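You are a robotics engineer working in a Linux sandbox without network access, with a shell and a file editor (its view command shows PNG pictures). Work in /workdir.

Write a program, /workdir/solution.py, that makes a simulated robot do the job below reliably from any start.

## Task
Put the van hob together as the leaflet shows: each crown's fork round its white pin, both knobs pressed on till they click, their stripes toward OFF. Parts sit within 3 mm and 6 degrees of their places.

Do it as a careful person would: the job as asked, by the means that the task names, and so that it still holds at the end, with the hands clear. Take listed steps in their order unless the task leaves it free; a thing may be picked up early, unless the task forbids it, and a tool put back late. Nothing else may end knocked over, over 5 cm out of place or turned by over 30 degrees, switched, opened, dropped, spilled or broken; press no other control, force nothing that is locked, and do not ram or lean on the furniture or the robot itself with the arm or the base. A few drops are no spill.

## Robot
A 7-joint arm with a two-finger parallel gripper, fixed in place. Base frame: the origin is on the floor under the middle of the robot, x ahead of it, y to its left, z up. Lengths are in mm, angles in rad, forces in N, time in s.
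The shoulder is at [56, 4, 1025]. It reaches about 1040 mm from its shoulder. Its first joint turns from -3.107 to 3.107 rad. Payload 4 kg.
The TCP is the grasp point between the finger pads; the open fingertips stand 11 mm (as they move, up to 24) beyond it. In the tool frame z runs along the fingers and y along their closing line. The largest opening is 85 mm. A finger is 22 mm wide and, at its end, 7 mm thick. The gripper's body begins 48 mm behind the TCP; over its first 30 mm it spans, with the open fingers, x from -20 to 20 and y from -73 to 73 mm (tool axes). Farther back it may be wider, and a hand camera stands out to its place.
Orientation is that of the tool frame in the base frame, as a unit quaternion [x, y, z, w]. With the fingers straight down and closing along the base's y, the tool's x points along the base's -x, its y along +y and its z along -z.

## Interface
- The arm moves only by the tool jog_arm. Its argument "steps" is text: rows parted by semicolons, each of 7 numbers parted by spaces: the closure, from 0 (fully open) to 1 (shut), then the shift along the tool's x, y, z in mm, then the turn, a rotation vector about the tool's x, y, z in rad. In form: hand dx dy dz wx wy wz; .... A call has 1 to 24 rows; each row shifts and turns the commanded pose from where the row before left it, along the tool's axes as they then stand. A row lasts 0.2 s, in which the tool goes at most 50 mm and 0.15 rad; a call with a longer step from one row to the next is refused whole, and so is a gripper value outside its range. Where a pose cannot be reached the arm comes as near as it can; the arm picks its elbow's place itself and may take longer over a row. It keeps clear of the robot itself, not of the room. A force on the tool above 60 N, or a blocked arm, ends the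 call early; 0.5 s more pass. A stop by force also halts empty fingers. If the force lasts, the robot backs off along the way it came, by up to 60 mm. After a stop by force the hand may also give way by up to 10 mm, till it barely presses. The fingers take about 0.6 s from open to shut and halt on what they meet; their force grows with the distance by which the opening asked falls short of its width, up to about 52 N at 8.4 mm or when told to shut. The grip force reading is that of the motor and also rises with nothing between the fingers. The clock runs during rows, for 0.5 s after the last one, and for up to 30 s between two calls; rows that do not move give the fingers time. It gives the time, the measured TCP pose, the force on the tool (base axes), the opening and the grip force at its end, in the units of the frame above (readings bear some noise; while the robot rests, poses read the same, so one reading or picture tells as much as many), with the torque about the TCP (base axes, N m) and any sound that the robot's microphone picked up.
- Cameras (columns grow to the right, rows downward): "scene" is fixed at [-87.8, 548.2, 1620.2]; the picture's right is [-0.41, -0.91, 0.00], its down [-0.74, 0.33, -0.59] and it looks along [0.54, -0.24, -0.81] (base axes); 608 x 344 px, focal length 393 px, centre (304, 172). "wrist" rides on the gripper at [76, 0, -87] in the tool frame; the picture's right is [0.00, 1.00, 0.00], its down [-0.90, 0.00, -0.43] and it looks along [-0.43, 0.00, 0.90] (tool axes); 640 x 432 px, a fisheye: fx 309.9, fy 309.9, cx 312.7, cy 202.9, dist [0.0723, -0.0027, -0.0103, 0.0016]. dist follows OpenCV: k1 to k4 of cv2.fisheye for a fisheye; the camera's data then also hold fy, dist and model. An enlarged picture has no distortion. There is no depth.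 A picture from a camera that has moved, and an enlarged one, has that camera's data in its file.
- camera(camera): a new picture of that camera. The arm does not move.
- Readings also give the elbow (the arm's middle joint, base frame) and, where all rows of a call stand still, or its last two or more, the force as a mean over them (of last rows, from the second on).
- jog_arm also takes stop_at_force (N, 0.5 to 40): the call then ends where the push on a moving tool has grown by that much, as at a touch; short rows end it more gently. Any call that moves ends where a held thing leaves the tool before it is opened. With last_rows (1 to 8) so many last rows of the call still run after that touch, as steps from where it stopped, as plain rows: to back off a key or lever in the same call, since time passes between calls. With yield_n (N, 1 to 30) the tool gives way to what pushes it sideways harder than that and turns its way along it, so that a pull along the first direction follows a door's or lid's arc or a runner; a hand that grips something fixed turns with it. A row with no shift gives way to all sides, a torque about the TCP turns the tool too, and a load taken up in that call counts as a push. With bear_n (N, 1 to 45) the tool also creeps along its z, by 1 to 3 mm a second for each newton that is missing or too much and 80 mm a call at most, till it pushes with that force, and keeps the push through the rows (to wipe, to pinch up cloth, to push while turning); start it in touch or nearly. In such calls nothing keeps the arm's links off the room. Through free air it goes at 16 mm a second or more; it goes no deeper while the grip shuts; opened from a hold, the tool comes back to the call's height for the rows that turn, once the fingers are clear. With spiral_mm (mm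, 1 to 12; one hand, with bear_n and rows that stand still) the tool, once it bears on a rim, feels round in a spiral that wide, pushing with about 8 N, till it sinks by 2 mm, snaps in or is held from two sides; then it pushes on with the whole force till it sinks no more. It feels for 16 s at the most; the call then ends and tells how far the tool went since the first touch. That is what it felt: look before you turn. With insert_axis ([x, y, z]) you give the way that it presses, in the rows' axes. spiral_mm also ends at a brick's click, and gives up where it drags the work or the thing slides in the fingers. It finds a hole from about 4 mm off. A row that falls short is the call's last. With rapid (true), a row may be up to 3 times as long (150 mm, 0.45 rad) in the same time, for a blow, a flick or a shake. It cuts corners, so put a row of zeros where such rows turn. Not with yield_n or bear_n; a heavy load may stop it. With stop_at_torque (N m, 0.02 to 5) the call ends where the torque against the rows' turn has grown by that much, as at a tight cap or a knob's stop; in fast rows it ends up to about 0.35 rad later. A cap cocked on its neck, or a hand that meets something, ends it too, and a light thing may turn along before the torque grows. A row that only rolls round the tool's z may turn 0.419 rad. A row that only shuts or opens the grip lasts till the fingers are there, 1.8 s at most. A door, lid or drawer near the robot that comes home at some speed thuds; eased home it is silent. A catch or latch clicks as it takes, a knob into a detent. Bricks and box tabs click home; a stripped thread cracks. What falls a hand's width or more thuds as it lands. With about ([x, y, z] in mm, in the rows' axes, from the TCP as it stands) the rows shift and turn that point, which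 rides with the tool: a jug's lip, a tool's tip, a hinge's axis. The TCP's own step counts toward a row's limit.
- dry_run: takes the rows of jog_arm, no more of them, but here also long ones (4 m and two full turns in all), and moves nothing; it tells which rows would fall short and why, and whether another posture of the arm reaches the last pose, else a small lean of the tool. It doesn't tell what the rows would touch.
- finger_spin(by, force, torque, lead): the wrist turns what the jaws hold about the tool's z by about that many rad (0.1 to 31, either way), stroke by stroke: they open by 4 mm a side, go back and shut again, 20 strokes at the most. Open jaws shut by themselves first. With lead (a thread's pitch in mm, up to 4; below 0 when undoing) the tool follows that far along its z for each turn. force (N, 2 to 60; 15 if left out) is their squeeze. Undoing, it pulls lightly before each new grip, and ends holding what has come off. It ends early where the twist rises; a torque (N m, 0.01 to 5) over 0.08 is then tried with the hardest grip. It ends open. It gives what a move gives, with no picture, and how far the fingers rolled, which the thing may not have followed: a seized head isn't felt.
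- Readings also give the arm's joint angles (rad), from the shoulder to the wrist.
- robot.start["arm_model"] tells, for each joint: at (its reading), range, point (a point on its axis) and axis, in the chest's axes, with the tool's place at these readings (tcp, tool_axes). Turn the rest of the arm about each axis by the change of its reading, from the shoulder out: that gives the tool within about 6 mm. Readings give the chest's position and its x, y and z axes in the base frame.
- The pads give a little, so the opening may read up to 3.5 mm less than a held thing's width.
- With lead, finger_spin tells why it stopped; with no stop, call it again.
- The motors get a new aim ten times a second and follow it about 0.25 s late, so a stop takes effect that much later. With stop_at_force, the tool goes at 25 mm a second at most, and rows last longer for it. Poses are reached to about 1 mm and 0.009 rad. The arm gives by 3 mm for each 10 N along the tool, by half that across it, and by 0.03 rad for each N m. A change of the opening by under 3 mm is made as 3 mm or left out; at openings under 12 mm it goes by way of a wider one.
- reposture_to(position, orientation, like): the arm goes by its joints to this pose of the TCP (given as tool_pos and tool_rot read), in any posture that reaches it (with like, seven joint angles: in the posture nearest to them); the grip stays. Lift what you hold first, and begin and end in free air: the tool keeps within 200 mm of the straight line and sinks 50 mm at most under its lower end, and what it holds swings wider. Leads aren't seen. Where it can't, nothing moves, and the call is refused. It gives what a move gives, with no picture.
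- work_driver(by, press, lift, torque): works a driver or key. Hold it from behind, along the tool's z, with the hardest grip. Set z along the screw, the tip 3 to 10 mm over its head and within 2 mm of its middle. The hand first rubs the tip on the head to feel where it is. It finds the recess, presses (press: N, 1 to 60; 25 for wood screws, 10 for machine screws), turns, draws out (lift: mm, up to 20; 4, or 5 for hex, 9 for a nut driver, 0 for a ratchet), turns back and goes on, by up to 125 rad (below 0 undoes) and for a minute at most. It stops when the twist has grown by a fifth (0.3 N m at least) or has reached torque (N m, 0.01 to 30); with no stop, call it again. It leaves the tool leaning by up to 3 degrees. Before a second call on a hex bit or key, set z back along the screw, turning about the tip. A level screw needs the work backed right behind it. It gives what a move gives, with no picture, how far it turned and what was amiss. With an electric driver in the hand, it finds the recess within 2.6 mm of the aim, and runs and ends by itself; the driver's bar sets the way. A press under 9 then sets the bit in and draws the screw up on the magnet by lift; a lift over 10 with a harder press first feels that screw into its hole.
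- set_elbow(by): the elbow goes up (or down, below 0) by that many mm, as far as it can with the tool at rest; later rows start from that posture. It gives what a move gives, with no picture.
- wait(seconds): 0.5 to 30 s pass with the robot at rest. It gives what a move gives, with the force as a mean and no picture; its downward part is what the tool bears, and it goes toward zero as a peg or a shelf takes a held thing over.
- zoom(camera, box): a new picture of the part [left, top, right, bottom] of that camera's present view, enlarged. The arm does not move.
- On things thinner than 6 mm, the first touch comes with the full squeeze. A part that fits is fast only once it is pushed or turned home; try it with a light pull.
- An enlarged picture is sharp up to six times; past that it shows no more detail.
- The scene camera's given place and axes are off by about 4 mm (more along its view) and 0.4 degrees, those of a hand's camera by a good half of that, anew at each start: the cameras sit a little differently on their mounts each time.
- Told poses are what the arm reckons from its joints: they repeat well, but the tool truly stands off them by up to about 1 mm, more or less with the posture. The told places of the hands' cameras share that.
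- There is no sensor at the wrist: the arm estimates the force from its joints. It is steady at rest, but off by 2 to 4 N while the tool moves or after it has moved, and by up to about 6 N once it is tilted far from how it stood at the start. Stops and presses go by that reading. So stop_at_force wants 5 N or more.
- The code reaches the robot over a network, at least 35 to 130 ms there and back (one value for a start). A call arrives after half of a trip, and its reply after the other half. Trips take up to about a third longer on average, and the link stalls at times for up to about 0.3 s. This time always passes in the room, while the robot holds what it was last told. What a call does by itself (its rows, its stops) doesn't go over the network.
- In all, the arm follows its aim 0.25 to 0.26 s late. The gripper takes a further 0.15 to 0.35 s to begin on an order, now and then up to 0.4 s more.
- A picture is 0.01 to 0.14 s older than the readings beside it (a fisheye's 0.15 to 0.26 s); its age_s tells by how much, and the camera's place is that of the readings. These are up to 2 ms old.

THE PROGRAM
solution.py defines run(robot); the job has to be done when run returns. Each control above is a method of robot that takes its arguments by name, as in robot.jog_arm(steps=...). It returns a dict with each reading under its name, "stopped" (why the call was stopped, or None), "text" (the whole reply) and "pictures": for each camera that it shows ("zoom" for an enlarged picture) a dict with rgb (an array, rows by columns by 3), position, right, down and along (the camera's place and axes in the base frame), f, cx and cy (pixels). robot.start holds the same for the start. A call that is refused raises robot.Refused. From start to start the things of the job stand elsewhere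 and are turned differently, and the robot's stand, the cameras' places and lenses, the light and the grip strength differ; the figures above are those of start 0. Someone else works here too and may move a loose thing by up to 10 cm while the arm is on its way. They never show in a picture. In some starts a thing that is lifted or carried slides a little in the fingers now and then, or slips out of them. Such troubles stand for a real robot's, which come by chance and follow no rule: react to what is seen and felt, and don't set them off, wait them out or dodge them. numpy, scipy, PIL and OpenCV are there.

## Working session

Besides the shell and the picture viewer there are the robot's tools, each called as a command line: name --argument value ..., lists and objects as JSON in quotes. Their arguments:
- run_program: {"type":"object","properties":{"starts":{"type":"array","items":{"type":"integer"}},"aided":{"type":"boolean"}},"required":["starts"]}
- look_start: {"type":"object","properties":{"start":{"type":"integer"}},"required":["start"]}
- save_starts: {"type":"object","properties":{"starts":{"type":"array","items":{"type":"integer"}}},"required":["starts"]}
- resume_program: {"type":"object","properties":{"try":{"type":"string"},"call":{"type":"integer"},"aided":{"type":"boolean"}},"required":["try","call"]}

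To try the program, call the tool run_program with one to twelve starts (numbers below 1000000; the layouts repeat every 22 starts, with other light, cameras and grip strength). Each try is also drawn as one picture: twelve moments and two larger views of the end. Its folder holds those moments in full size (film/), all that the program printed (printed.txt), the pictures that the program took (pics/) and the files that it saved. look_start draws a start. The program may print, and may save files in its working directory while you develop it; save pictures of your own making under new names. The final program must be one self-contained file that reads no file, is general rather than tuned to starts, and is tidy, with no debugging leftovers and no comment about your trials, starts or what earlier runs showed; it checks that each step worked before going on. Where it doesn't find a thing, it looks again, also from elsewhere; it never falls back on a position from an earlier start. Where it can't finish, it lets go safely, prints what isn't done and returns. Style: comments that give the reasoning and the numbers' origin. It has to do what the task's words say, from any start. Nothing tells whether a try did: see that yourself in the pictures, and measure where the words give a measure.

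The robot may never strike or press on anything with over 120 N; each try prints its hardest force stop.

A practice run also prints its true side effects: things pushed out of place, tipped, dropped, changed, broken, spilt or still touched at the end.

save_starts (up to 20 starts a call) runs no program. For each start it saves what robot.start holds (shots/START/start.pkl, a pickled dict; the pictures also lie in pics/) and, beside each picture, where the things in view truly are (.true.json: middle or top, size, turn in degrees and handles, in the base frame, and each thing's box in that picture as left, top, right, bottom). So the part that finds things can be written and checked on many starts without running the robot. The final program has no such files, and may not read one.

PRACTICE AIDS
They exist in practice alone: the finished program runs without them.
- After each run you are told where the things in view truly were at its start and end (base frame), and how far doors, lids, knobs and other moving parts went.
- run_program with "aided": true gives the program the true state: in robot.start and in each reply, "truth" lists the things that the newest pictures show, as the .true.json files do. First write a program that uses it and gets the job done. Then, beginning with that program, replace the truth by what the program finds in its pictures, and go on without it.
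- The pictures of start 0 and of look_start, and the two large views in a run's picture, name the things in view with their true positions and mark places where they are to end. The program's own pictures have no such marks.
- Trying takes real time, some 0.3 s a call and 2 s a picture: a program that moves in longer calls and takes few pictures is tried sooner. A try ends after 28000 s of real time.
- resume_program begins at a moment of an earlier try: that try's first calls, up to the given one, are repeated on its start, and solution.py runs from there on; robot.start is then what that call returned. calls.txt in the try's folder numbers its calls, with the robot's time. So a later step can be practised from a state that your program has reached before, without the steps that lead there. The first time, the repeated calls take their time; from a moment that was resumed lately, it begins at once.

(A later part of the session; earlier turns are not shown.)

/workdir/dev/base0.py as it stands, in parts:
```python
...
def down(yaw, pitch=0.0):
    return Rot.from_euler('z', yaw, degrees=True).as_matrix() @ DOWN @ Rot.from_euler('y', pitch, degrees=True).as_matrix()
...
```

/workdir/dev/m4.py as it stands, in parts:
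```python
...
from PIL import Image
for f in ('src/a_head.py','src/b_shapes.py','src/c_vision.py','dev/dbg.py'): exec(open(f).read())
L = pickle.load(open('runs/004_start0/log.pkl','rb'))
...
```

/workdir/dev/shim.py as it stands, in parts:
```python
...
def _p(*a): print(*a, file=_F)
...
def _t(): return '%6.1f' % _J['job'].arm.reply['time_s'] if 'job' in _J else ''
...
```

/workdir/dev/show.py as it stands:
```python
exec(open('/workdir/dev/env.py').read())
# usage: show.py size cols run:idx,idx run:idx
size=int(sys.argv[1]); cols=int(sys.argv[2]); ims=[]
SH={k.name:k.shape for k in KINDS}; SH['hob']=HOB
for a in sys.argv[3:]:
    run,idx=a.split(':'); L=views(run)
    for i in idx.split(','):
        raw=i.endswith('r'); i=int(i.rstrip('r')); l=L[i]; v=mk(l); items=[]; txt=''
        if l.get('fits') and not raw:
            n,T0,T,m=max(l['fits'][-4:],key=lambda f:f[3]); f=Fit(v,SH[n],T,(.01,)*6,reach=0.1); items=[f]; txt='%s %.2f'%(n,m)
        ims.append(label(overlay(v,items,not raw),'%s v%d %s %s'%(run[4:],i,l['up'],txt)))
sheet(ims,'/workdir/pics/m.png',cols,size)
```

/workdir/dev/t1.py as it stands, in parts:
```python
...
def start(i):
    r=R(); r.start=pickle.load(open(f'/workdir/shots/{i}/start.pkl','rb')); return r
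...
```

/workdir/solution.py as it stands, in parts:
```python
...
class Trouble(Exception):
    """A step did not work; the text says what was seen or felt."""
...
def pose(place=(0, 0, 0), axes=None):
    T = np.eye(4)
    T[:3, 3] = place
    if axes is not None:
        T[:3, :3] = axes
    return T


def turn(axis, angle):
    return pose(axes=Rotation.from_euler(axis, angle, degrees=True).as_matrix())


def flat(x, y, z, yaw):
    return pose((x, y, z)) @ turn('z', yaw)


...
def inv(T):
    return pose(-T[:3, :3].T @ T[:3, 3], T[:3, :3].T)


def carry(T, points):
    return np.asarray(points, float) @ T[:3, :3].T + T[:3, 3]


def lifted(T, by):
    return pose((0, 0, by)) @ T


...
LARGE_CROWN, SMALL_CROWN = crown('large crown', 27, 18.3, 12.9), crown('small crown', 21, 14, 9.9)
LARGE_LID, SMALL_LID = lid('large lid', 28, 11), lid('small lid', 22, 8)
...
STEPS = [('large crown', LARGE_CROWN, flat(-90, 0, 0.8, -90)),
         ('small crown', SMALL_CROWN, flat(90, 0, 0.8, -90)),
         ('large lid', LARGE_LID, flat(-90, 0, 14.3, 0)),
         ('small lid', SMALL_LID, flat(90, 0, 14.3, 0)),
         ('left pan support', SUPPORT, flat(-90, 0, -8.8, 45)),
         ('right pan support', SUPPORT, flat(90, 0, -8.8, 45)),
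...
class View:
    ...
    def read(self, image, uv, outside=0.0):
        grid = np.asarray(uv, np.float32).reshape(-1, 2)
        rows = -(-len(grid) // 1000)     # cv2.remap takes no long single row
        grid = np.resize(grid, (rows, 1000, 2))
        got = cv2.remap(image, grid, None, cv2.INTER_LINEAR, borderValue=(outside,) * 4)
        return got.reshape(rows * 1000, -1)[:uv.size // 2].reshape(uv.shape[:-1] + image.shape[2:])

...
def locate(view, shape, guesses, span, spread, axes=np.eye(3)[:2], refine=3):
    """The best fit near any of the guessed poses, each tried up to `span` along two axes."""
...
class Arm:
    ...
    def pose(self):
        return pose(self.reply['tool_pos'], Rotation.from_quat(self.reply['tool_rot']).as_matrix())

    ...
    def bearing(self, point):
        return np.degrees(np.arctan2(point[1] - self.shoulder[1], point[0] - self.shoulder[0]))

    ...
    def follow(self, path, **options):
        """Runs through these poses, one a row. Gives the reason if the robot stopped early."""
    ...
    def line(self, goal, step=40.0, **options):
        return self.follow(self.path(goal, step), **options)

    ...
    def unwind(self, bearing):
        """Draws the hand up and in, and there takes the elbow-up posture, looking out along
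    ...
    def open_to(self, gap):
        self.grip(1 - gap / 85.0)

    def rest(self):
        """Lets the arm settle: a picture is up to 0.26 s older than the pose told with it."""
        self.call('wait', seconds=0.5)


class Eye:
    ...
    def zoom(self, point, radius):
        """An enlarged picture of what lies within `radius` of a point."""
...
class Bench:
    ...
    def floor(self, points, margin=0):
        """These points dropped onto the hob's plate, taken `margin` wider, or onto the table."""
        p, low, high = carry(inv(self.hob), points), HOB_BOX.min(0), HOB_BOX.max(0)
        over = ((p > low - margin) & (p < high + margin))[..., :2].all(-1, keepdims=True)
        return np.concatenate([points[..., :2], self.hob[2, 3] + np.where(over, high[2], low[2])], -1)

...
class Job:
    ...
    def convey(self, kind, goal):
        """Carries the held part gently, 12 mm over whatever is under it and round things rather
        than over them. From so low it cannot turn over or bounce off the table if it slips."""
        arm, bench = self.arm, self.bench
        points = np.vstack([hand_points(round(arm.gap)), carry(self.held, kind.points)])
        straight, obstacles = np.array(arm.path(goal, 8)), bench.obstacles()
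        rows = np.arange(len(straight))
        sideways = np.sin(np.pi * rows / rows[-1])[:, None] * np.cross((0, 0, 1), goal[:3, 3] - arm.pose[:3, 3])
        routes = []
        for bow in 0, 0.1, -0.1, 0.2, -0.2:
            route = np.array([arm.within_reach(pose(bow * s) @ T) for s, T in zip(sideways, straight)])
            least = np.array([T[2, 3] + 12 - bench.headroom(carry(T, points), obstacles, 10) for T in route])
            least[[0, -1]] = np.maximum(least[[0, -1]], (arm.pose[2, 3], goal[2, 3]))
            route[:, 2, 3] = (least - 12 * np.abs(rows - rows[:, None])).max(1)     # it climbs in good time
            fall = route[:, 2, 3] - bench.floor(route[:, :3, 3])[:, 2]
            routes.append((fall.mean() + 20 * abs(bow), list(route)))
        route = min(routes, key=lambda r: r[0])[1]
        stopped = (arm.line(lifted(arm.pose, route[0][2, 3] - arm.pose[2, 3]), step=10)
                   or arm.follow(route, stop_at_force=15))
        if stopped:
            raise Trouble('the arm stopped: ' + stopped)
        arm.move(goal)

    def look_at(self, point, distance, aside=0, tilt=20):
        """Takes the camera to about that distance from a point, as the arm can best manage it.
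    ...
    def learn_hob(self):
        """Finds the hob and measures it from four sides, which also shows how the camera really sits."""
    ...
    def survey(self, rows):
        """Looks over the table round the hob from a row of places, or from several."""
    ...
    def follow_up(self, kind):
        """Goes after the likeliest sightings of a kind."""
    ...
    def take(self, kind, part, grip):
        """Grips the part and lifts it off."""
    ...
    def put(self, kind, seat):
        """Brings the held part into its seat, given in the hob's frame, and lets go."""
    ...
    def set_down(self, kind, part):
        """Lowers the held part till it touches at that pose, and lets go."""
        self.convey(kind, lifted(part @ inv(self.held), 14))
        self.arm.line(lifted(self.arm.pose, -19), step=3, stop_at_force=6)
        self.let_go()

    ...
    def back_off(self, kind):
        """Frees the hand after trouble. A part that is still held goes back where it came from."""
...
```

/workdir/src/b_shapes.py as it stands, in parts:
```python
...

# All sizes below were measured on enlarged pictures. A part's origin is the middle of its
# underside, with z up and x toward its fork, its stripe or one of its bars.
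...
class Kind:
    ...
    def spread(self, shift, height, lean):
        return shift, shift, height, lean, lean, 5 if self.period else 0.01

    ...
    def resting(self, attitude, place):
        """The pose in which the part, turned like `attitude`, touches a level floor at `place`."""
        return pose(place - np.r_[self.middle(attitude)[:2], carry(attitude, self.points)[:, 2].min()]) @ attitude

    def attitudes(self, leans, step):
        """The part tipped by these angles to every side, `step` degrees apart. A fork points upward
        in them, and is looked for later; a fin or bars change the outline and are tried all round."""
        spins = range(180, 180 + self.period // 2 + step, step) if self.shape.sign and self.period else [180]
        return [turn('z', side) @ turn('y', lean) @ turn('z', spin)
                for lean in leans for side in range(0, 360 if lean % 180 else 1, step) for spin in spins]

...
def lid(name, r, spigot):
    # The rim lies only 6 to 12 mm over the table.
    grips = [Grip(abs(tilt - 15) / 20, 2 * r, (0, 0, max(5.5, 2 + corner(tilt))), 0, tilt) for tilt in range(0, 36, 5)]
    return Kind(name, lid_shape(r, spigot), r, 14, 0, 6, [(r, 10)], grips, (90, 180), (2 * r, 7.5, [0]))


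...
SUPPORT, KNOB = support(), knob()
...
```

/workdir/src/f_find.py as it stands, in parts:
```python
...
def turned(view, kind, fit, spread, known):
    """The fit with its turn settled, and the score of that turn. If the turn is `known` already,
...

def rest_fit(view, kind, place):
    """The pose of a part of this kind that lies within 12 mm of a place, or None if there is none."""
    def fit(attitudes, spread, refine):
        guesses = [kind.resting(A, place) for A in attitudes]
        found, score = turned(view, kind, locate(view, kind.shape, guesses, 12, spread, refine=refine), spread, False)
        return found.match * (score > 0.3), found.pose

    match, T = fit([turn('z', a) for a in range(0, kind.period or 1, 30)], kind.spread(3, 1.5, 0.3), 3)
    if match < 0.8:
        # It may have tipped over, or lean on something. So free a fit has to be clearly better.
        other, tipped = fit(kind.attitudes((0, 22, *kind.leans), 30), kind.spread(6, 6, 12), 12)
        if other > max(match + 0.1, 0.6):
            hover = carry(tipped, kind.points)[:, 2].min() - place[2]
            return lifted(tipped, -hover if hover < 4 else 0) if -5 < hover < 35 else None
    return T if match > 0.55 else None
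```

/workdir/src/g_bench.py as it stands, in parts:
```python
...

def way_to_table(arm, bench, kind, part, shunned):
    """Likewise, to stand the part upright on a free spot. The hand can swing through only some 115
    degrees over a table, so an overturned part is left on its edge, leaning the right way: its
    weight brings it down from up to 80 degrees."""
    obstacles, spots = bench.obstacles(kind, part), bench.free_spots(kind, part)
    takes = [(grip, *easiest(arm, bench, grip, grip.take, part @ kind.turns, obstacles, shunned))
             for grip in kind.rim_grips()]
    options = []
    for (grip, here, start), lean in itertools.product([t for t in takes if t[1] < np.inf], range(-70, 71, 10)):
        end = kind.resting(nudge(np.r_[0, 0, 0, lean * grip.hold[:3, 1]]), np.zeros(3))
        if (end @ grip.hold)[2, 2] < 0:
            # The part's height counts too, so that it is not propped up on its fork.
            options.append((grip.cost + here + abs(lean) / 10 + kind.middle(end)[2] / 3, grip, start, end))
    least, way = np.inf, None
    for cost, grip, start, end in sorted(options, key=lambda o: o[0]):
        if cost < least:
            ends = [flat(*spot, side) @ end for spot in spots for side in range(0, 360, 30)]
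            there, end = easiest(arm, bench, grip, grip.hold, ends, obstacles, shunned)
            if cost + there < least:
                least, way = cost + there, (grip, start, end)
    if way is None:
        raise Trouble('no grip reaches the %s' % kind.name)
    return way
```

```bash
cd /workdir && python3 - <<'EOF'
def sub(f, a, b, n=1):
    s = open(f).read(); assert s.count(a) == n, (f, a, s.count(a)); open(f, 'w').write(s.replace(a, b))
sub('src/b_shapes.py', "grips, (90, 180), (2 * r, 7.5, [0]))", "grips, (180,), (2 * r, 7.5, [0]))")
f='src/f_find.py'
s = open(f).read(); s = s[:s.index('def rest_fit')] + '''def rest_fit(view, kind, place):
    """The pose of a part of this kind that lies within 12 mm of a place, or None if there is none."""
    def best(guesses, spread, refine):
        fit, score = turned(view, kind, locate(view, kind.shape, guesses, 12, spread, refine=refine), spread, False)
        return fit.match * (score > 0.3), fit.pose

    match, T = best([flat(*place, a) for a in range(0, kind.period or 1, 30)], kind.spread(3, 1.5, 0.3), 3)
    if match < 0.8:
        # It may have tipped over, lean on something or lie on top of it. So free a fit has to be
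        # clearly the better one.
        guesses = [kind.resting(A, place) for A in kind.attitudes((0, 22, *kind.leans), 30)]
        guesses += [lifted(kind.resting(A, place), up) for A in kind.attitudes((0, 180), 30) for up in (12, 24)]
        other, loose = best(guesses, kind.spread(6, 8, 12), 12)
        hover = carry(loose, kind.points)[:, 2].min() - place[2]
        if other > max(match + 0.1, 0.6) and -9 < hover < 45:
            return lifted(loose, -hover) if abs(hover) < 2.5 else loose
    return T if match > 0.55 else None
'''
open(f, 'w').write(s)
EOF
cat > dev/mess.py <<'EOF'

# ======== DEV MESS: puts parts into awkward poses on purpose, to exercise the recovery
_M = {}
_src = open('/workdir/src/g_bench.py').read()
_src = _src[_src.index('def way_to_table'):].replace('def way_to_table', 'def _way_to_flip').replace('range(-70, 71, 10)', "(_M['lean'], -_M['lean'])")
exec(_src)
_real_convey = Job.convey
def _convey(self, kind, goal):
    mode, rng, arm = _M.get('mode'), _M['rng'], self.arm
    if _sys._getframe(1).f_code.co_name != 'put' or mode in (None, 'flip'): return _real_convey(self, kind, goal)
    _M['mode'] = None
    if mode == 'seat':
        a, r = rng.uniform(0, 7), rng.uniform(4, 30)
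        _real_convey(self, kind, pose((r * np.cos(a), r * np.sin(a), 0)) @ goal)
    else:
        route = []; keep = arm.follow
        def grab(path, **o):
            if 'stop_at_force' in o: route.extend(path); raise KeyError
            return keep(path, **o)
        arm.follow = grab
        try: _real_convey(self, kind, goal)
        except KeyError: pass
        del arm.follow
        n = int(len(route) * rng.uniform(0.15, 0.95)) + 1
        arm.follow(route[:n])
        if mode == 'high':
            arm.line(lifted(arm.pose, 45)); arm.line(arm.pose @ turn('y', rng.uniform(-30, 30)) @ turn('x', rng.uniform(-25, 25)))
    _p(_t(), '#### MESS', mode, kind.name, 'dropped at', (arm.pose @ self.held)[:3, 3])
    arm.open_to(arm.gap + 14)
    raise Trouble('mess')
Job.convey = _convey
_real_way = way_to_seat
def way_to_seat(arm, bench, kind, part, seat, shunned):
    return None if _M.get('mode') == 'flip' else _real_way(arm, bench, kind, part, seat, shunned)
_real_table = way_to_table
def way_to_table(arm, bench, kind, part, shunned):
    if _M.get('mode') == 'flip':
        _M['mode'] = None; _M['lean'] = _M['rng'].choice([90, 110] if kind is KNOB else [90, 110, 110] if kind.period else [110])
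        _p(_t(), '#### MESS flip', kind.name, _M['lean'])
        return _way_to_flip(arm, bench, kind, part, shunned)
    return _real_table(arm, bench, kind, part, shunned)
_real_fit_part = Job.fit_part
def _fit_part(self, kind, seat):
    if 'rng' not in _M: _M['rng'] = np.random.default_rng(int(self.arm.robot.start['pictures']['wrist']['rgb'].sum()) + SEED)
    _M['mode'] = _M['rng'].choice([m for m in MODES if m != 'flip' or kind is not SUPPORT] or [None])
    try: return _real_fit_part(self, kind, seat)
    except Trouble as e:
        _p(_t(), '#### GAVE UP', kind.name, e); raise
Job.fit_part = _fit_part
EOF
cat > dev/mbuild.sh <<'EOF'
#!/bin/sh
cd /workdir; (cat src/*.py dev/shim.py; echo "SEED=$1; MODES=$2"; cat dev/mess.py) > solution.py; python3 -m py_compile solution.py
EOF
chmod +x dev/mbuild.sh; dev/mbuild.sh 0 "['flip']"
```

```text
(no output)
```

run_program --starts '[0,3]' --aided true

```text
start 0: the program ran to its end; ended at 855 s after 555 calls; force stops 0; side effects: none; picture: runs/012_start0/film.png
truly, at the start (base frame, mm): large burner crown middle [602.0, 24.0, 750.0], turned 28.0 degrees; large burner lid middle [188.0, 468.0, 747.0], turned -75.0 degrees; small burner crown middle [283.0, 399.0, 750.0], turned -70.0 degrees; small burner lid middle [672.0, -47.0, 747.0], turned -128.0 degrees; pan support middle [346.0, 580.0, 764.0], turned -128.0 degrees; pan support middle [812.0, 105.0, 764.0], turned 37.0 degrees; hob knob middle [435.0, 168.0, 753.0], turned -82.0 degrees; hob knob middle [742.0, 6.0, 753.0], turned 80.0 degrees
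truly, at the end (base frame, mm): large burner crown middle [520.0, 378.0, 802.0], turned 137.0 degrees; large burner lid middle [188.0, 468.0, 747.0], turned -75.0 degrees; small burner crown middle [482.0, 91.0, 758.0], turned 15.0 degrees; small burner lid middle [672.0, -47.0, 747.0], turned -128.0 degrees; pan support middle [346.0, 580.0, 764.0], turned -128.0 degrees; pan support middle [812.0, 105.0, 764.0], turned 37.0 degrees; hob knob middle [435.0, 168.0, 753.0], turned -82.0 degrees; hob knob middle [742.0, 6.0, 753.0], turned 80.0 degrees
Trying again: the large crown is not seen to sit right.
Stopped: no small crown is to be seen.
Not done: small crown, large lid, small lid, left pan support, right pan support, left knob, right knob.

start 3: the program ran to its end; ended at 489 s after 344 calls; force stops 0; side effects: none; picture: runs/012_start3/film.png
truly, at the start (base frame, mm): large burner crown middle [401.0, 206.0, 750.0], turned -58.0 degrees; large burner lid middle [322.0, 475.0, 747.0], turned 122.0 degrees; small burner crown middle [283.0, 329.0, 750.0], turned 9.0 degrees; small burner lid middle [727.0, -55.0, 747.0], turned -126.0 degrees; pan support middle [412.0, 594.0, 764.0], turned 72.0 degrees; pan support middle [832.0, 134.0, 764.0], turned -13.0 degrees; hob knob middle [347.0, 269.0, 753.0], turned -35.0 degrees; hob knob middle [593.0, 63.0, 753.0], turned -37.0 degrees; terminal thumb nut middle [168.0, 610.0, 751.0], turned -45.0 degrees; terminal thumb nut middle [129.0, 649.0, 751.0], turned -45.0 degrees; terminal thumb nut middle [211.0, 652.0, 751.0], turned -45.0 degrees; terminal thumb nut middle [171.0, 692.0, 751.0], turned -45.0 degrees; copper cell link middle [71.0, 707.0, 746.0], turned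 -49.0 degrees; terminal thumb nut middle [253.0, 694.0, 751.0], turned -45.0 degrees; terminal thumb nut middle [213.0, 734.0, 751.0], turned -45.0 degrees; copper cell link middle [113.0, 750.0, 746.0], turned -44.0 degrees
truly, at the end (base frame, mm): large burner crown middle [468.0, 166.0, 764.0], turned 15.0 degrees; large burner lid middle [322.0, 475.0, 747.0], turned 122.0 degrees; small burner crown middle [283.0, 329.0, 750.0], turned 9.0 degrees; small burner lid middle [727.0, -55.0, 747.0], turned -126.0 degrees; pan support middle [412.0, 594.0, 764.0], turned 72.0 degrees; pan support middle [832.0, 134.0, 764.0], turned -13.0 degrees; hob knob middle [347.0, 269.0, 753.0], turned -35.0 degrees; hob knob middle [593.0, 63.0, 753.0], turned -37.0 degrees; van hob middle [569.0, 301.0, 771.0], turned -45.0 degrees
Stopped: no large crown is to be seen.
Not done: large crown, small crown, large lid, small lid, left pan support, right pan support, left knob, right knob.
```

```bash
cd /workdir && for r in runs/012_start0 runs/012_start3; do echo == $r; grep -v -E "see_seat|lower|touch|press|^ *[0-9.]+ PRINT" $r/dev.txt | cut -c1-190 | head -60; done
```

```text
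== runs/012_start0
  32.5 learn_hob (587.1 317.6 783.4 y-44.9 l0.0) mount [-1.19  0.58  1.49  0.03 -0.11 -0.25]
  55.2 survey large lid:0.70(187,467) pan support:0.66(811,104) small lid:0.65(672,-47) large crown:0.59(599,28) knob:0.57(743,5) pan support:0.57(347,579) small crown:0.56(289,400) knob:0.5
  61.8 rest_fit large crown v10 at (599,28,741)  -> (599.9 28.3 741.7 y-61.7 l0.1)
  61.8 #### MESS flip large crown 110
  80.7 see_held v12 m0.83 n250 moved [-0.22 -0.1  -0.21  0.17 -0.17  2.77] turn 0.26 4.0 fits 2
  80.7 take m0.83 d[ 0.26  0.08 -0.38  0.01 -0.08 -0.04] gap 52.1 grip 31
  90.3 convey at [522.5  81.2 780.6]
  94.7 set_down (514.8 108.1 773.0 y-36.9 l110.0)
 108.9 fallen_sightings v13 round [516. 108. 741.]: (515,72) (387,124) (371,140) (655,-39) (375,64) (435,160) (531,-19) cpu 5
 113.7 rest_fit large crown v14 at (515,72,741)  -> (516.2 71.1 732.4 y-123.2 l0.1)
 113.7 way_to_seat heading 165 tilt 0 twist 0 width 52 j7 0.6
 129.9 see_held v16 m0.67 n202 moved [ 0.47  0.43 -0.34 -0.34  0.07 -2.37] turn 0.42 -0.5 fits 5
 129.9 take m0.70 d[-0.12 -0.07 -0.19 -0.03  0.08 -0.  ] gap 52.1 grip 31
 148.3 convey at [523.  382.6 842.1]
 149.4 see_held v17 m0.43 n130 moved [-0.12 -0.06  0.2  -0.01  0.14  0.05] turn 0.52 0.0 fits 5
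 162.3 sits False v19 m0.32 turn 0.72 [-0.51  0.17  0.1   0.26  0.04  0.23]
 165.2 back_off done at [523.2 381.5 911.5]
 177.3 fallen_sightings v20 round [524. 381. 781.]: (379,529) (671,521) (431,253) (451,233) (391,293) (651,405) (595,461) cpu 9
 183.0 rest_fit large crown v21 at (379,529,741)  -> None
 187.4 rest_fit large crown v22 at (671,521,741)  -> None
 192.1 rest_fit large crown v23 at (431,253,741)  -> None
 195.2 rest_fit large crown v24 at (451,233,741)  -> None
 198.9 rest_fit large crown v25 at (391,293,741)  -> None
 208.5 rest_fit large crown v28 at (188,467,741)  -> None
 226.3 survey large lid:0.71(187,467) small lid:0.66(672,-47) pan support:0.66(811,104) knob:0.60(743,5) pan support:0.57(347,579) small crown:0.56(289,400) knob:0.55(436,168) knob:0.35(209,
 268.3 survey large lid:0.68(187,467) small lid:0.68(671,-46) pan support:0.67(811,104) pan support:0.60(347,579) small crown:0.54(289,400) knob:0.53(743,5) knob:0.53(435,169) knob:0.35(597,
 277.6 fallen_sightings v43 round [467. 197. 741.]: (346,93) (346,169) (354,117) (378,137) (554,165) (522,197) (494,225) cpu 20
 284.2 rest_fit large crown v44 at (346,93,741)  -> None
 287.6 rest_fit large crown v45 at (346,169,741)  -> None
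 291.0 rest_fit large crown v46 at (354,117,741)  -> None
 294.1 rest_fit large crown v47 at (378,137,741)  -> None
 298.1 rest_fit large crown v48 at (554,165,781)  -> None
 302.6 fallen_sightings v49 round [325. 339. 741.]: (193,462) (381,366) (385,402) (249,266) (441,426) (225,214) (285,218) cpu 28
 307.9 rest_fit large crown v50 at (381,366,781)  -> None
 311.2 rest_fit large crown v51 at (385,402,741)  -> None
 315.1 rest_fit large crown v52 at (249,266,741)  -> None
 319.2 rest_fit large crown v53 at (441,426,781)  -> None
 323.5 rest_fit large crown v54 at (193,462,741)  -> None
 329.5 fallen_sightings v55 round [609.  56. 741.]: (676,147) (636,107) (704,-36) (708,179) (476,39) (728,11) (676,-40) cpu 35
 335.4 rest_fit large crown v56 at (676,147,781)  -> None
 338.7 rest_fit large crown v57 at (636,107,781)  -> None
 342.8 rest_fit large crown v58 at (704,-36,741)  -> None
 347.2 rest_fit large crown v59 at (708,179,781)  -> None
 352.3 rest_fit large crown v60 at (476,39,741)  -> None
 358.1 fallen_sightings v61 round [184. 480. 741.]: (295,383) (187,467) (75,375) (311,591) (163,351) (187,431) (151,335) cpu 42
 362.6 rest_fit large crown v62 at (187,467,741)  -> None
 366.2 rest_fit large crown v63 at (75,375,741)  -> None
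 370.7 rest_fit large crown v64 at (311,591,741)  -> None
 374.9 rest_fit large crown v65 at (163,351,741)  -> None
 379.4 rest_fit large crown v66 at (295,383,741)  -> None
 385.7 fallen_sightings v67 round [750. -85. 741.]: (742,-5) (818,50) (866,-37) (778,62) (678,-61) (654,-73) (838,-65) cpu 50
 392.1 rest_fit large crown v68 at (818,50,741)  -> None
 395.8 rest_fit large crown v69 at (866,-37,741)  -> None
 399.6 rest_fit large crown v70 at (778,62,741)  -> None
 403.4 rest_fit large crown v71 at (742,-5,741)  -> None
 406.7 rest_fit large crown v72 at (678,-61,741)  -> None
 411.7 fallen_sightings v73 round [601. 332. 781.]: (713,479) (717,239) (521,383) (745,419) (653,399) (497,183) (629,423) cpu 57
 417.2 rest_fit large crown v74 at (713,479,741)  -> None
 421.2 rest_fit large crown v75 at (717,239,781)  -> None
 426.1 rest_fit large crown v76 at (521,383,781)  -> (523.6 381.5 784.2 y-134.0 l0.0)
== runs/012_start3
  28.0 learn_hob (587.5 317.9 782.9 y-44.9 l0.0) mount [ 1.   -2.92 -6.25 -0.09 -0.03  0.04]
  51.7 survey large lid:0.73(322,474) small lid:0.72(727,-55) pan support:0.66(833,135) knob:0.62(594,62) pan support:0.59(412,593) knob:0.58(347,268) large crown:0.58(407,209) small crown:0
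  56.8 rest_fit large crown v10 at (407,209,740)  -> (406.8 209.2 741.4 y-147.6 l0.0)
  56.8 #### MESS flip large crown 90
  74.1 see_held v12 m0.87 n260 moved [ 0.09  0.52 -0.2   0.07  0.13  0.59] turn 0.00 -0.0 fits 2
  74.1 take m0.91 d[ 0.42 -0.26 -0.78  0.04 -0.06  0.04] gap 52.0 grip 29
  80.7 convey at [474.2 152.8 790.2]
  85.9 set_down (468.6 175.2 771.7 y-165.0 l90.0)
  99.4 fallen_sightings v13 round [467. 176. 741.]: (367,147) (379,135) (583,63) (475,167) (355,263) (555,171) (383,67) cpu 5
 104.2 rest_fit large crown v14 at (367,147,740)  -> None
 107.1 rest_fit large crown v15 at (379,135,740)  -> None
 110.9 rest_fit large crown v16 at (475,167,740)  -> None
 114.5 rest_fit large crown v17 at (583,63,740)  -> None
 119.6 rest_fit large crown v18 at (355,263,740)  -> None
 125.7 rest_fit large crown v20 at (168,610,740)  -> None
 131.1 rest_fit large crown v22 at (322,474,740)  -> None
 136.7 rest_fit large crown v24 at (129,649,740)  -> None
 141.4 rest_fit large crown v26 at (211,652,740)  -> None
 158.9 survey large lid:0.73(322,474) small lid:0.71(727,-55) pan support:0.65(833,135) knob:0.61(594,62) pan support:0.59(412,593) knob:0.58(347,268) small crown:0.48(282,333) knob:0.34(209
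 166.0 rest_fit large crown v33 at (129,649,740)  -> None
 170.8 rest_fit large crown v35 at (211,652,740)  -> None
 175.3 rest_fit large crown v37 at (168,610,740)  -> None
 211.5 survey large lid:0.65(322,474) pan support:0.64(831,133) small lid:0.62(726,-54) pan support:0.61(412,593) small crown:0.57(282,333) knob:0.56(347,268) knob:0.53(591,62) small lid:0.3
 215.6 rest_fit large crown v47 at (322,474,740)  -> None
 220.1 fallen_sightings v48 round [468. 197. 741.]: (347,169) (335,149) (495,225) (583,65) (379,125) (363,257) (379,81) cpu 22
 225.3 rest_fit large crown v49 at (347,169,740)  -> None
 228.5 rest_fit large crown v50 at (335,149,740)  -> None
 232.2 rest_fit large crown v51 at (495,225,780)  -> None
 235.7 rest_fit large crown v52 at (379,125,740)  -> None
 239.6 rest_fit large crown v53 at (583,65,740)  -> None
 244.5 fallen_sightings v54 round [326. 339. 741.]: (321,470) (417,406) (377,366) (413,430) (249,226) (221,282) (253,258) cpu 29
 249.6 rest_fit large crown v55 at (417,406,780)  -> None
 252.8 rest_fit large crown v56 at (377,366,780)  -> None
 256.2 rest_fit large crown v57 at (413,430,740)  -> None
 260.2 rest_fit large crown v58 at (249,226,740)  -> None
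 264.4 rest_fit large crown v59 at (321,470,740)  -> None
 270.0 fallen_sightings v60 round [609.  56. 741.]: (673,148) (637,112) (717,-47) (469,48) (577,144) (481,24) (517,204) cpu 37
 275.7 rest_fit large crown v61 at (673,148,780)  -> None
 279.1 rest_fit large crown v62 at (637,112,780)  -> None
 283.0 rest_fit large crown v63 at (469,48,740)  -> None
 287.0 rest_fit large crown v64 at (577,144,780)  -> None
 291.4 rest_fit large crown v65 at (717,-47,740)  -> None
 298.1 fallen_sightings v66 round [184. 480. 741.]: (316,475) (156,359) (140,343) (276,339) (312,439) (128,391) (80,363) cpu 45
 303.5 rest_fit large crown v67 at (156,359,740)  -> None
 306.7 rest_fit large crown v68 at (140,343,740)  -> None
 310.9 rest_fit large crown v69 at (312,439,740)  -> None
 314.1 rest_fit large crown v70 at (316,475,740)  -> None
 317.8 rest_fit large crown v71 at (276,339,740)  -> None
 324.0 fallen_sightings v72 round [751. -85. 741.]: (602,51) (722,-68) (706,-80) (866,-36) (730,-52) (838,-64) (610,-96) cpu 52
 329.1 rest_fit large crown v73 at (706,-80,740)  -> None
 332.9 rest_fit large crown v74 at (866,-36,740)  -> None
 337.2 rest_fit large crown v75 at (602,51,740)  -> None
 341.2 rest_fit large crown v76 at (722,-68,740)  -> None
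 344.4 rest_fit large crown v77 at (730,-52,740)  -> None
 349.6 fallen_sightings v78 round [602. 332. 781.]: (497,184) (653,400) (625,428) (693,360) (541,296) (513,204) (745,468) cpu 60
 354.9 rest_fit large crown v79 at (497,184,740)  -> None
 359.8 rest_fit large crown v80 at (653,400,740)  -> None
 363.8 rest_fit large crown v81 at (625,428,740)  -> None
 367.2 rest_fit large crown v82 at (693,360,740)  -> None
 371.4 rest_fit large crown v83 at (541,296,780)  -> None
```

```bash
cd /workdir && python3 dev/show.py 400 4 012_start0:14r,14,15r,17r,19r,76r,76,20r 012_start3:13r,16r,16,12r; grep -n "small crown" runs/012_start0/dev.txt | grep -v survey | cut -c1-150 | head -12
```

```text
66: 440.6 rest_fit small crown v78 at (288,400,741)  -> (289.0 400.8 742.0 y-159.6 l0.0)
67: 440.6 #### MESS flip small crown 90
74: 507.8 rest_fit small crown v82 at (365,84,741)  -> None
75: 511.1 rest_fit small crown v83 at (369,40,741)  -> None
76: 514.6 rest_fit small crown v84 at (365,144,741)  -> None
77: 519.1 rest_fit small crown v85 at (661,-35,741)  -> None
78: 523.7 rest_fit small crown v86 at (437,160,741)  -> None
82: 589.0 rest_fit small crown v101 at (338,177,741)  -> None
83: 592.4 rest_fit small crown v102 at (342,121,741)  -> None
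84: 596.3 rest_fit small crown v103 at (378,137,741)  -> None
85: 600.1 rest_fit small crown v104 at (482,237,781)  -> None
86: 603.5 rest_fit small crown v105 at (438,173,741)  -> None
```

View /workdir/pics/m.png

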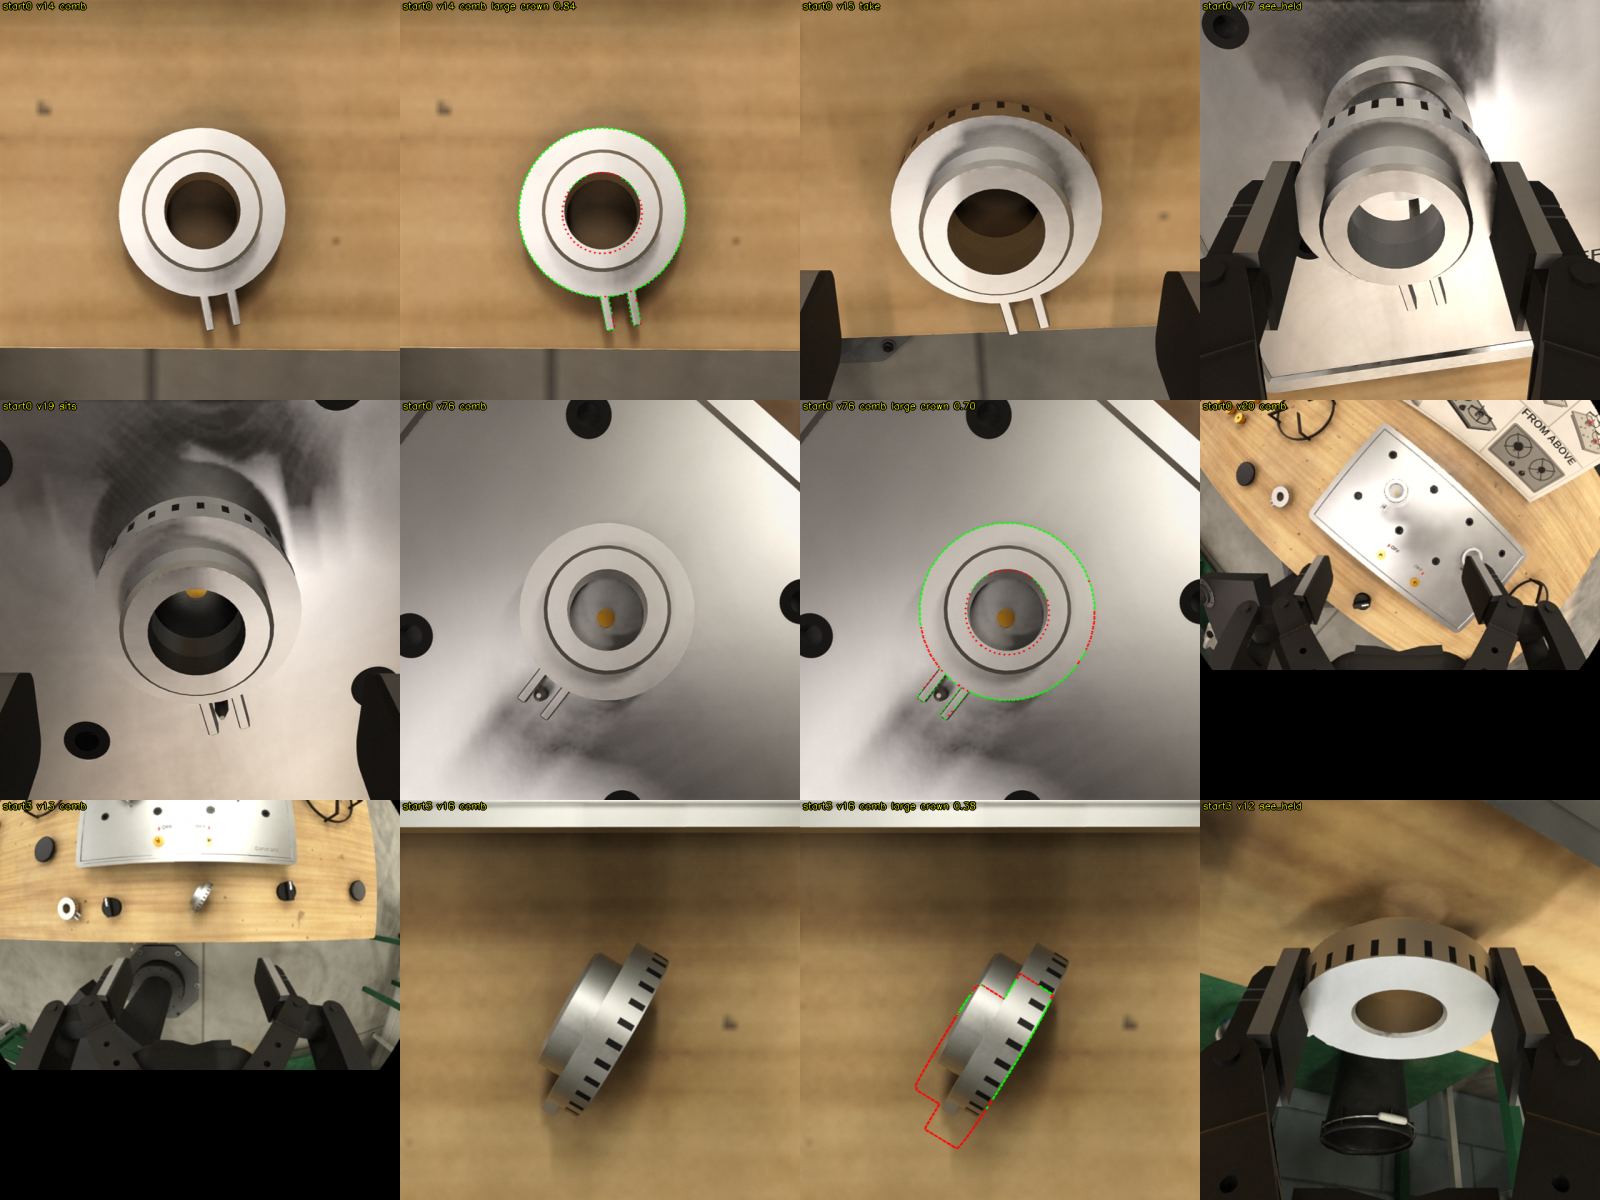

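```bash
cd /workdir && cat > dev/collect.py <<'EOF'

# ======== DEV COLLECT: drops parts and only takes pictures of them
_TRUE = {'large burner crown':LARGE_CROWN,'small burner crown':SMALL_CROWN,'large burner lid':LARGE_LID,'small burner lid':SMALL_LID,'hob knob':KNOB,'pan support':SUPPORT}
def run(robot):
    job = Job(robot); arm, eye = job.arm, job.eye
    rng = _M['rng'] = np.random.default_rng(int(robot.start['pictures']['wrist']['rgb'].sum()) + SEED)
    job.learn_hob(); bench = job.bench; job.survey([(-60, 430)]); cases = []; down = set()
    for n, (name, kind, seat) in enumerate(STEPS):
        mode = rng.choice([m for m in MODES if m != 'flip' or kind is not SUPPORT])
        if n < 4 and rng.random() < 0.4 and (n - 2) not in down: mode = None
        if n in (4, 5) and rng.random() < 0.4 and not down: mode = None
        _M['mode'] = mode; job.last = None
        try:
            arm.unwind(arm.bearing(bench.hob[:3, 3])); arm.open_to(85)
            part = job.follow_up(kind)
            if part is None: continue
            way = way_to_seat(arm, bench, kind, part, bench.hob @ seat, [])
            grip, start, end = way or way_to_table(arm, bench, kind, part, [])
            job.take(kind, start, grip)
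            if way is None: job.set_down(kind, end)
            else:
                job.put(kind, inv(bench.hob) @ end); bench.placed.append((kind, seat)); continue
        except Trouble as e:
            had = job.held is not None
            job.back_off(kind)
            if not had: down.add(n); continue
        down.add(n); last = job.last
        arm.unwind(arm.bearing(bench.hob[:3, 3])); arm.open_to(85)
        for aside in 0, rng.choice([40, -40]):
            if not job.look_at(bench.floor(last), 300 + kind.radius, aside): continue
            wide = eye.wide().index; arm.rest()
            ts = [t for t in arm.reply['truth'] if _TRUE.get(t['name']) is kind]
            if not ts: continue
            t = min(ts, key=lambda t: np.linalg.norm(np.array(t['centre'][:2]) - last[:2]))
            place = bench.floor(np.array(t['centre'], float) + np.r_[rng.uniform(-6, 6, 2), 0])
            if not job.look_at(place, 220 + kind.radius, aside): continue
            z = eye.zoom(place + (0, 0, kind.height / 2), kind.radius + 25).index
            cases.append(dict(kind=kind.name, mode=mode, last=last, wide=wide, zoom=z, place=place, truth=t, hob=bench.hob, shoulder=arm.shoulder, placed=[(k.name, s) for k, s in bench.placed]))
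            _pk.dump(cases, open('cases.pkl', 'wb'))
    _pk.dump(_LOG, open('log.pkl', 'wb'))
EOF
dev/mbuild.sh 1 "['flip','flip','path','high','seat']"; cat dev/collect.py >> solution.py; python3 -m py_compile solution.py
```

```text
(no output)
```

run_program --starts '[1,2,4,6,7,9,11,13,14,17]' --aided true

```text
start 1: the program ran to its end; ended at 623 s after 374 calls; force stops 0; side effects: none; picture: runs/013_start1/film.png
truly, at the start (base frame, mm): large burner crown middle [671.0, -37.0, 750.0], turned -125.0 degrees; large burner lid middle [455.0, 606.0, 747.0], turned 28.0 degrees; small burner crown middle [329.0, 284.0, 750.0], turned -108.0 degrees; small burner lid middle [782.0, -6.0, 747.0], turned -30.0 degrees; pan support middle [338.0, 489.0, 764.0], turned -138.0 degrees; pan support middle [895.0, 140.0, 764.0], turned 30.0 degrees; hob knob middle [494.0, 165.0, 753.0], turned 60.0 degrees; hob knob middle [581.0, 40.0, 753.0], turned 177.0 degrees; terminal thumb nut middle [168.0, 610.0, 751.0], turned -45.0 degrees; terminal thumb nut middle [211.0, 652.0, 751.0], turned -45.0 degrees; terminal thumb nut middle [129.0, 649.0, 751.0], turned -45.0 degrees; terminal thumb nut middle [253.0, 694.0, 751.0], turned -45.0 degrees; terminal thumb nut middle [171.0, 692.0, 751.0], turned -45.0 degrees; van hob middle [569.0, 301.0, 771.0], turned -45.0 degrees
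truly, at the end (base frame, mm): large burner crown middle [645.0, 42.0, 750.0], turned -125.0 degrees; small burner crown middle [573.0, 280.0, 792.0], turned -58.0 degrees; small burner lid middle [725.0, -43.0, 747.0], turned -180.0 degrees; pan support middle [514.0, 398.0, 806.0], turned -137.0 degrees; pan support middle [763.0, 276.0, 785.0], turned 78.0 degrees; hob knob middle [398.0, 188.0, 757.0], turned -18.0 degrees; hob knob middle [837.0, 69.0, 757.0], turned -30.0 degrees; van hob middle [569.0, 301.0, 771.0], turned -45.0 degrees

start 2: the program ran to its end; ended at 713 s after 411 calls; force stops 0; side effects: none; picture: runs/013_start2/film.png
truly, at the start (base frame, mm): large burner crown middle [743.0, -29.0, 750.0], turned 134.0 degrees; large burner lid middle [478.0, 159.0, 747.0], turned -13.0 degrees; small burner crown middle [236.0, 366.0, 750.0], turned 173.0 degrees; small burner lid middle [791.0, -125.0, 747.0], turned -14.0 degrees; pan support middle [501.0, 558.0, 764.0], turned -56.0 degrees; pan support middle [869.0, 54.0, 764.0], turned 54.0 degrees; hob knob middle [411.0, 393.0, 753.0], turned 68.0 degrees; hob knob middle [579.0, 36.0, 753.0], turned 96.0 degrees; van hob middle [640.0, 230.0, 771.0], turned -45.0 degrees
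truly, at the end (base frame, mm):

start 4: the program ran to its end; ended at 694 s after 384 calls; force stops 0; side effects: none; picture: runs/013_start4/film.png
truly, at the start (base frame, mm): large burner crown middle [651.0, 23.0, 750.0], turned -1.0 degrees; large burner lid middle [316.0, 243.0, 747.0], turned -87.0 degrees; small burner crown middle [260.0, 330.0, 750.0], turned 50.0 degrees; small burner lid middle [674.0, -98.0, 747.0], turned -44.0 degrees; pan support middle [384.0, 530.0, 764.0], turned 149.0 degrees; pan support middle [805.0, 130.0, 764.0], turned -53.0 degrees; hob knob middle [215.0, 383.0, 753.0], turned 43.0 degrees; hob knob middle [413.0, 126.0, 753.0], turned 51.0 degrees; van hob middle [534.0, 265.0, 771.0], turned -45.0 degrees
truly, at the end (base frame, mm):

start 6: the program ran to its end; ended at 705 s after 404 calls; force stops 0; side effects: galley hob leaflet on the floor; picture: runs/013_start6/film.png
truly, at the start (base frame, mm): large burner crown middle [675.0, -47.0, 750.0], turned -56.0 degrees; large burner lid middle [349.0, 403.0, 747.0], turned -133.0 degrees; small burner crown middle [285.0, 356.0, 750.0], turned 120.0 degrees; small burner lid middle [541.0, 36.0, 747.0], turned -91.0 degrees; pan support middle [462.0, 591.0, 764.0], turned 92.0 degrees; pan support middle [872.0, 35.0, 764.0], turned 138.0 degrees; hob knob middle [227.0, 393.0, 753.0], turned -94.0 degrees; hob knob middle [794.0, -84.0, 753.0], turned 95.0 degrees; terminal thumb nut middle [168.0, 539.0, 751.0], turned -45.0 degrees; terminal thumb nut middle [211.0, 581.0, 751.0], turned -45.0 degrees; terminal thumb nut middle [129.0, 578.0, 751.0], turned -45.0 degrees; terminal thumb nut middle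 [171.0, 621.0, 751.0], turned -45.0 degrees; terminal thumb nut middle [253.0, 624.0, 751.0], turned -45.0 degrees; terminal thumb nut middle [214.0, 663.0, 751.0], turned -45.0 degrees; copper cell link middle [71.0, 636.0, 746.0], turned -49.0 degrees; copper cell link middle [113.0, 679.0, 746.0], turned -44.0 degrees
truly, at the end (base frame, mm): large burner crown middle [520.0, 307.0, 793.0], turned -44.0 degrees; large burner lid middle [456.0, 352.0, 789.0], turned 170.0 degrees; small burner crown middle [201.0, 327.0, 750.0], turned 122.0 degrees; small burner lid middle [654.0, 145.0, 790.0], turned -155.0 degrees; pan support middle [687.0, 179.0, 822.0], turned 42.0 degrees; pan support middle [757.0, 147.0, 784.0], turned 166.0 degrees; hob knob middle [505.0, 182.0, 795.0], turned -49.0 degrees; hob knob middle [569.0, 133.0, 795.0], turned 77.0 degrees; van hob middle [569.0, 230.0, 771.0], turned -45.0 degrees

start 7: the program ran to its end; ended at 662 s after 398 calls; force stops 0; side effects: none; picture: runs/013_start7/film.png
truly, at the start (base frame, mm): large burner crown middle [639.0, 18.0, 750.0], turned 33.0 degrees; large burner lid middle [464.0, 214.0, 747.0], turned -135.0 degrees; small burner crown middle [580.0, 100.0, 750.0], turned -58.0 degrees; small burner lid middle [752.0, -21.0, 747.0], turned -77.0 degrees; pan support middle [434.0, 585.0, 764.0], turned -125.0 degrees; pan support middle [978.0, 194.0, 764.0], turned -109.0 degrees; hob knob middle [376.0, 368.0, 753.0], turned -31.0 degrees; hob knob middle [770.0, 99.0, 753.0], turned 7.0 degrees; van hob middle [640.0, 301.0, 771.0], turned -45.0 degrees
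truly, at the end (base frame, mm):

start 9: the program ran to its end; ended at 613 s after 377 calls; force stops 0; side effects: none; picture: runs/013_start9/film.png
truly, at the start (base frame, mm): large burner crown middle [670.0, -32.0, 750.0], turned 146.0 degrees; large burner lid middle [221.0, 441.0, 747.0], turned 170.0 degrees; small burner crown middle [456.0, 189.0, 750.0], turned -47.0 degrees; small burner lid middle [768.0, -126.0, 747.0], turned 40.0 degrees; pan support middle [390.0, 588.0, 764.0], turned -103.0 degrees; pan support middle [840.0, 18.0, 764.0], turned -140.0 degrees; hob knob middle [302.0, 351.0, 753.0], turned 53.0 degrees; hob knob middle [588.0, 63.0, 753.0], turned 42.0 degrees
truly, at the end (base frame, mm): large burner crown middle [732.0, -18.0, 750.0], turned 146.0 degrees; large burner lid middle [336.0, 410.0, 747.0], turned 178.0 degrees; small burner lid middle [686.0, 219.0, 804.0], turned 70.0 degrees; pan support middle [544.0, 359.0, 806.0], turned -135.0 degrees; pan support middle [662.0, 210.0, 806.0], turned -133.0 degrees; hob knob middle [384.0, 607.0, 753.0], turned 94.0 degrees; hob knob middle [529.0, 120.0, 753.0], turned 8.0 degrees; terminal thumb nut middle [288.0, 659.0, 751.0], turned -45.0 degrees; terminal thumb nut middle [246.0, 617.0, 751.0], turned -45.0 degrees; terminal thumb nut middle [249.0, 699.0, 751.0], turned -45.0 degrees; terminal thumb nut middle [204.0, 574.0, 751.0], turned -45.0 degrees; terminal thumb nut middle [206.0, 656.0, 751.0], turned -45.0 degrees; terminal thumb nut middle [164.0, 614.0, 751.0], turned -45.0 degrees; copper cell link middle [191.0, 757.0, 746.0], turned -39.0 degrees; copper cell link middle [148.0, 714.0, 746.0], turned -44.0 degrees; copper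 cell link middle [106.0, 672.0, 746.0], turned -49.0 degrees

start 11: the program ran to its end; ended at 622 s after 361 calls; force stops 0; side effects: none; picture: runs/013_start11/film.png
truly, at the start (base frame, mm): large burner crown middle [676.0, -33.0, 750.0], turned -62.0 degrees; large burner lid middle [402.0, 241.0, 747.0], turned 125.0 degrees; small burner crown middle [336.0, 476.0, 750.0], turned -86.0 degrees; small burner lid middle [886.0, 17.0, 747.0], turned 60.0 degrees; pan support middle [449.0, 609.0, 764.0], turned 93.0 degrees; pan support middle [988.0, 136.0, 764.0], turned 179.0 degrees; hob knob middle [485.0, 143.0, 753.0], turned -124.0 degrees; hob knob middle [602.0, 22.0, 753.0], turned -49.0 degrees
truly, at the end (base frame, mm):

start 13: the program ran to its end; ended at 726 s after 426 calls; force stops 0; side effects: none; picture: runs/013_start13/film.png
truly, at the start (base frame, mm): large burner crown middle [716.0, -58.0, 750.0], turned 139.0 degrees; large burner lid middle [181.0, 424.0, 747.0], turned -120.0 degrees; small burner crown middle [279.0, 249.0, 750.0], turned 11.0 degrees; small burner lid middle [690.0, 64.0, 747.0], turned 70.0 degrees; pan support middle [358.0, 516.0, 764.0], turned 100.0 degrees; pan support middle [855.0, 115.0, 764.0], turned 144.0 degrees; hob knob middle [278.0, 386.0, 753.0], turned -67.0 degrees; hob knob middle [547.0, -17.0, 753.0], turned -67.0 degrees; van hob middle [534.0, 265.0, 771.0], turned -45.0 degrees
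truly, at the end (base frame, mm): large burner crown middle [485.0, 343.0, 793.0], turned -44.0 degrees; large burner lid middle [489.0, 348.0, 804.0], turned 172.0 degrees; small burner crown middle [748.0, -69.0, 758.0], turned -14.0 degrees; small burner lid middle [698.0, -16.0, 747.0], turned 37.0 degrees; pan support middle [464.0, 348.0, 806.0], turned 45.0 degrees; pan support middle [644.0, 225.0, 808.0], turned -143.0 degrees; hob knob middle [316.0, 448.0, 757.0], turned -120.0 degrees; hob knob middle [443.0, 154.0, 753.0], turned 97.0 degrees; terminal thumb nut middle [133.0, 574.0, 751.0], turned -45.0 degrees; terminal thumb nut middle [175.0, 617.0, 751.0], turned -45.0 degrees; terminal thumb nut middle [218.0, 659.0, 751.0], turned -45.0 degrees; terminal thumb nut middle [93.0, 614.0, 751.0], turned -45.0 degrees; terminal thumb nut middle [136.0, 656.0, 751.0], turned -45.0 degrees; terminal thumb nut middle [178.0, 699.0, 751.0], turned -45.0 degrees; van hob middle [534.0, 265.0, 771.0], turned -45.0 degrees; copper cell link middle [78.0, 714.0, 746.0], turned -44.0 degrees

start 14: the program ran to its end; ended at 586 s after 356 calls; force stops 0; side effects: none; picture: runs/013_start14/film.png
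truly, at the start (base frame, mm): large burner crown middle [783.0, 111.0, 750.0], turned 16.0 degrees; large burner lid middle [211.0, 446.0, 747.0], turned -106.0 degrees; small burner crown middle [354.0, 289.0, 750.0], turned 66.0 degrees; small burner lid middle [691.0, -23.0, 747.0], turned -116.0 degrees; pan support middle [343.0, 617.0, 764.0], turned -46.0 degrees; pan support middle [910.0, 169.0, 764.0], turned -133.0 degrees; hob knob middle [346.0, 425.0, 753.0], turned -111.0 degrees; hob knob middle [786.0, -36.0, 753.0], turned 82.0 degrees; van hob middle [569.0, 301.0, 771.0], turned -45.0 degrees
truly, at the end (base frame, mm): large burner crown middle [519.0, 378.0, 793.0], turned -44.0 degrees; large burner lid middle [524.0, 382.0, 804.0], turned -62.0 degrees; small burner crown middle [646.0, 250.0, 793.0], turned -44.0 degrees; small burner lid middle [650.0, 254.0, 804.0], turned -102.0 degrees; pan support middle [526.0, 395.0, 806.0], turned -133.0 degrees; pan support middle [676.0, 281.0, 809.0], turned -44.0 degrees; hob knob middle [379.0, 436.0, 753.0], turned 116.0 degrees; hob knob middle [812.0, 47.0, 753.0], turned 83.0 degrees; van hob middle [569.0, 301.0, 771.0], turned -45.0 degrees; terminal thumb nut middle [168.0, 610.0, 751.0], turned -45.0 degrees; terminal thumb nut middle [211.0, 652.0, 751.0], turned -45.0 degrees; terminal thumb nut middle [253.0, 694.0, 751.0], turned -45.0 degrees; terminal thumb nut middle [129.0, 649.0, 751.0], turned -45.0 degrees; hob leaflet middle [723.0, 538.0, 873.0], turned -49.0 degrees; terminal thumb nut middle [171.0, 692.0, 751.0], turned -45.0 degrees; terminal thumb nut middle [214.0, 734.0, 751.0], turned -45.0 degrees

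start 17: the program ran to its end; ended at 689 s after 391 calls; force stops 0; side effects: none; picture: runs/013_start17/film.png
truly, at the start (base frame, mm): large burner crown middle [678.0, 117.0, 750.0], turned 111.0 degrees; large burner lid middle [125.0, 484.0, 747.0], turned -159.0 degrees; small burner crown middle [247.0, 483.0, 750.0], turned -111.0 degrees; small burner lid middle [784.0, 69.0, 747.0], turned 107.0 degrees; pan support middle [368.0, 662.0, 764.0], turned 68.0 degrees; pan support middle [839.0, 224.0, 764.0], turned -112.0 degrees; hob knob middle [353.0, 238.0, 753.0], turned 152.0 degrees; hob knob middle [650.0, 24.0, 753.0], turned -33.0 degrees
truly, at the end (base frame, mm): large burner crown middle [484.0, 414.0, 793.0], turned -46.0 degrees; large burner lid middle [488.0, 418.0, 804.0], turned -128.0 degrees; small burner crown middle [612.0, 287.0, 793.0], turned -45.0 degrees; small burner lid middle [615.0, 290.0, 804.0], turned 137.0 degrees; pan support middle [592.0, 306.0, 812.0], turned 47.0 degrees; pan support middle [686.0, 382.0, 784.0], turned -135.0 degrees; hob knob middle [254.0, 477.0, 757.0], turned -90.0 degrees; hob knob middle [519.0, 240.0, 802.0], turned -36.0 degrees; van hob middle [534.0, 336.0, 771.0], turned -45.0 degrees; hob leaflet middle [725.0, 559.0, 873.0], turned -44.0 degrees
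```

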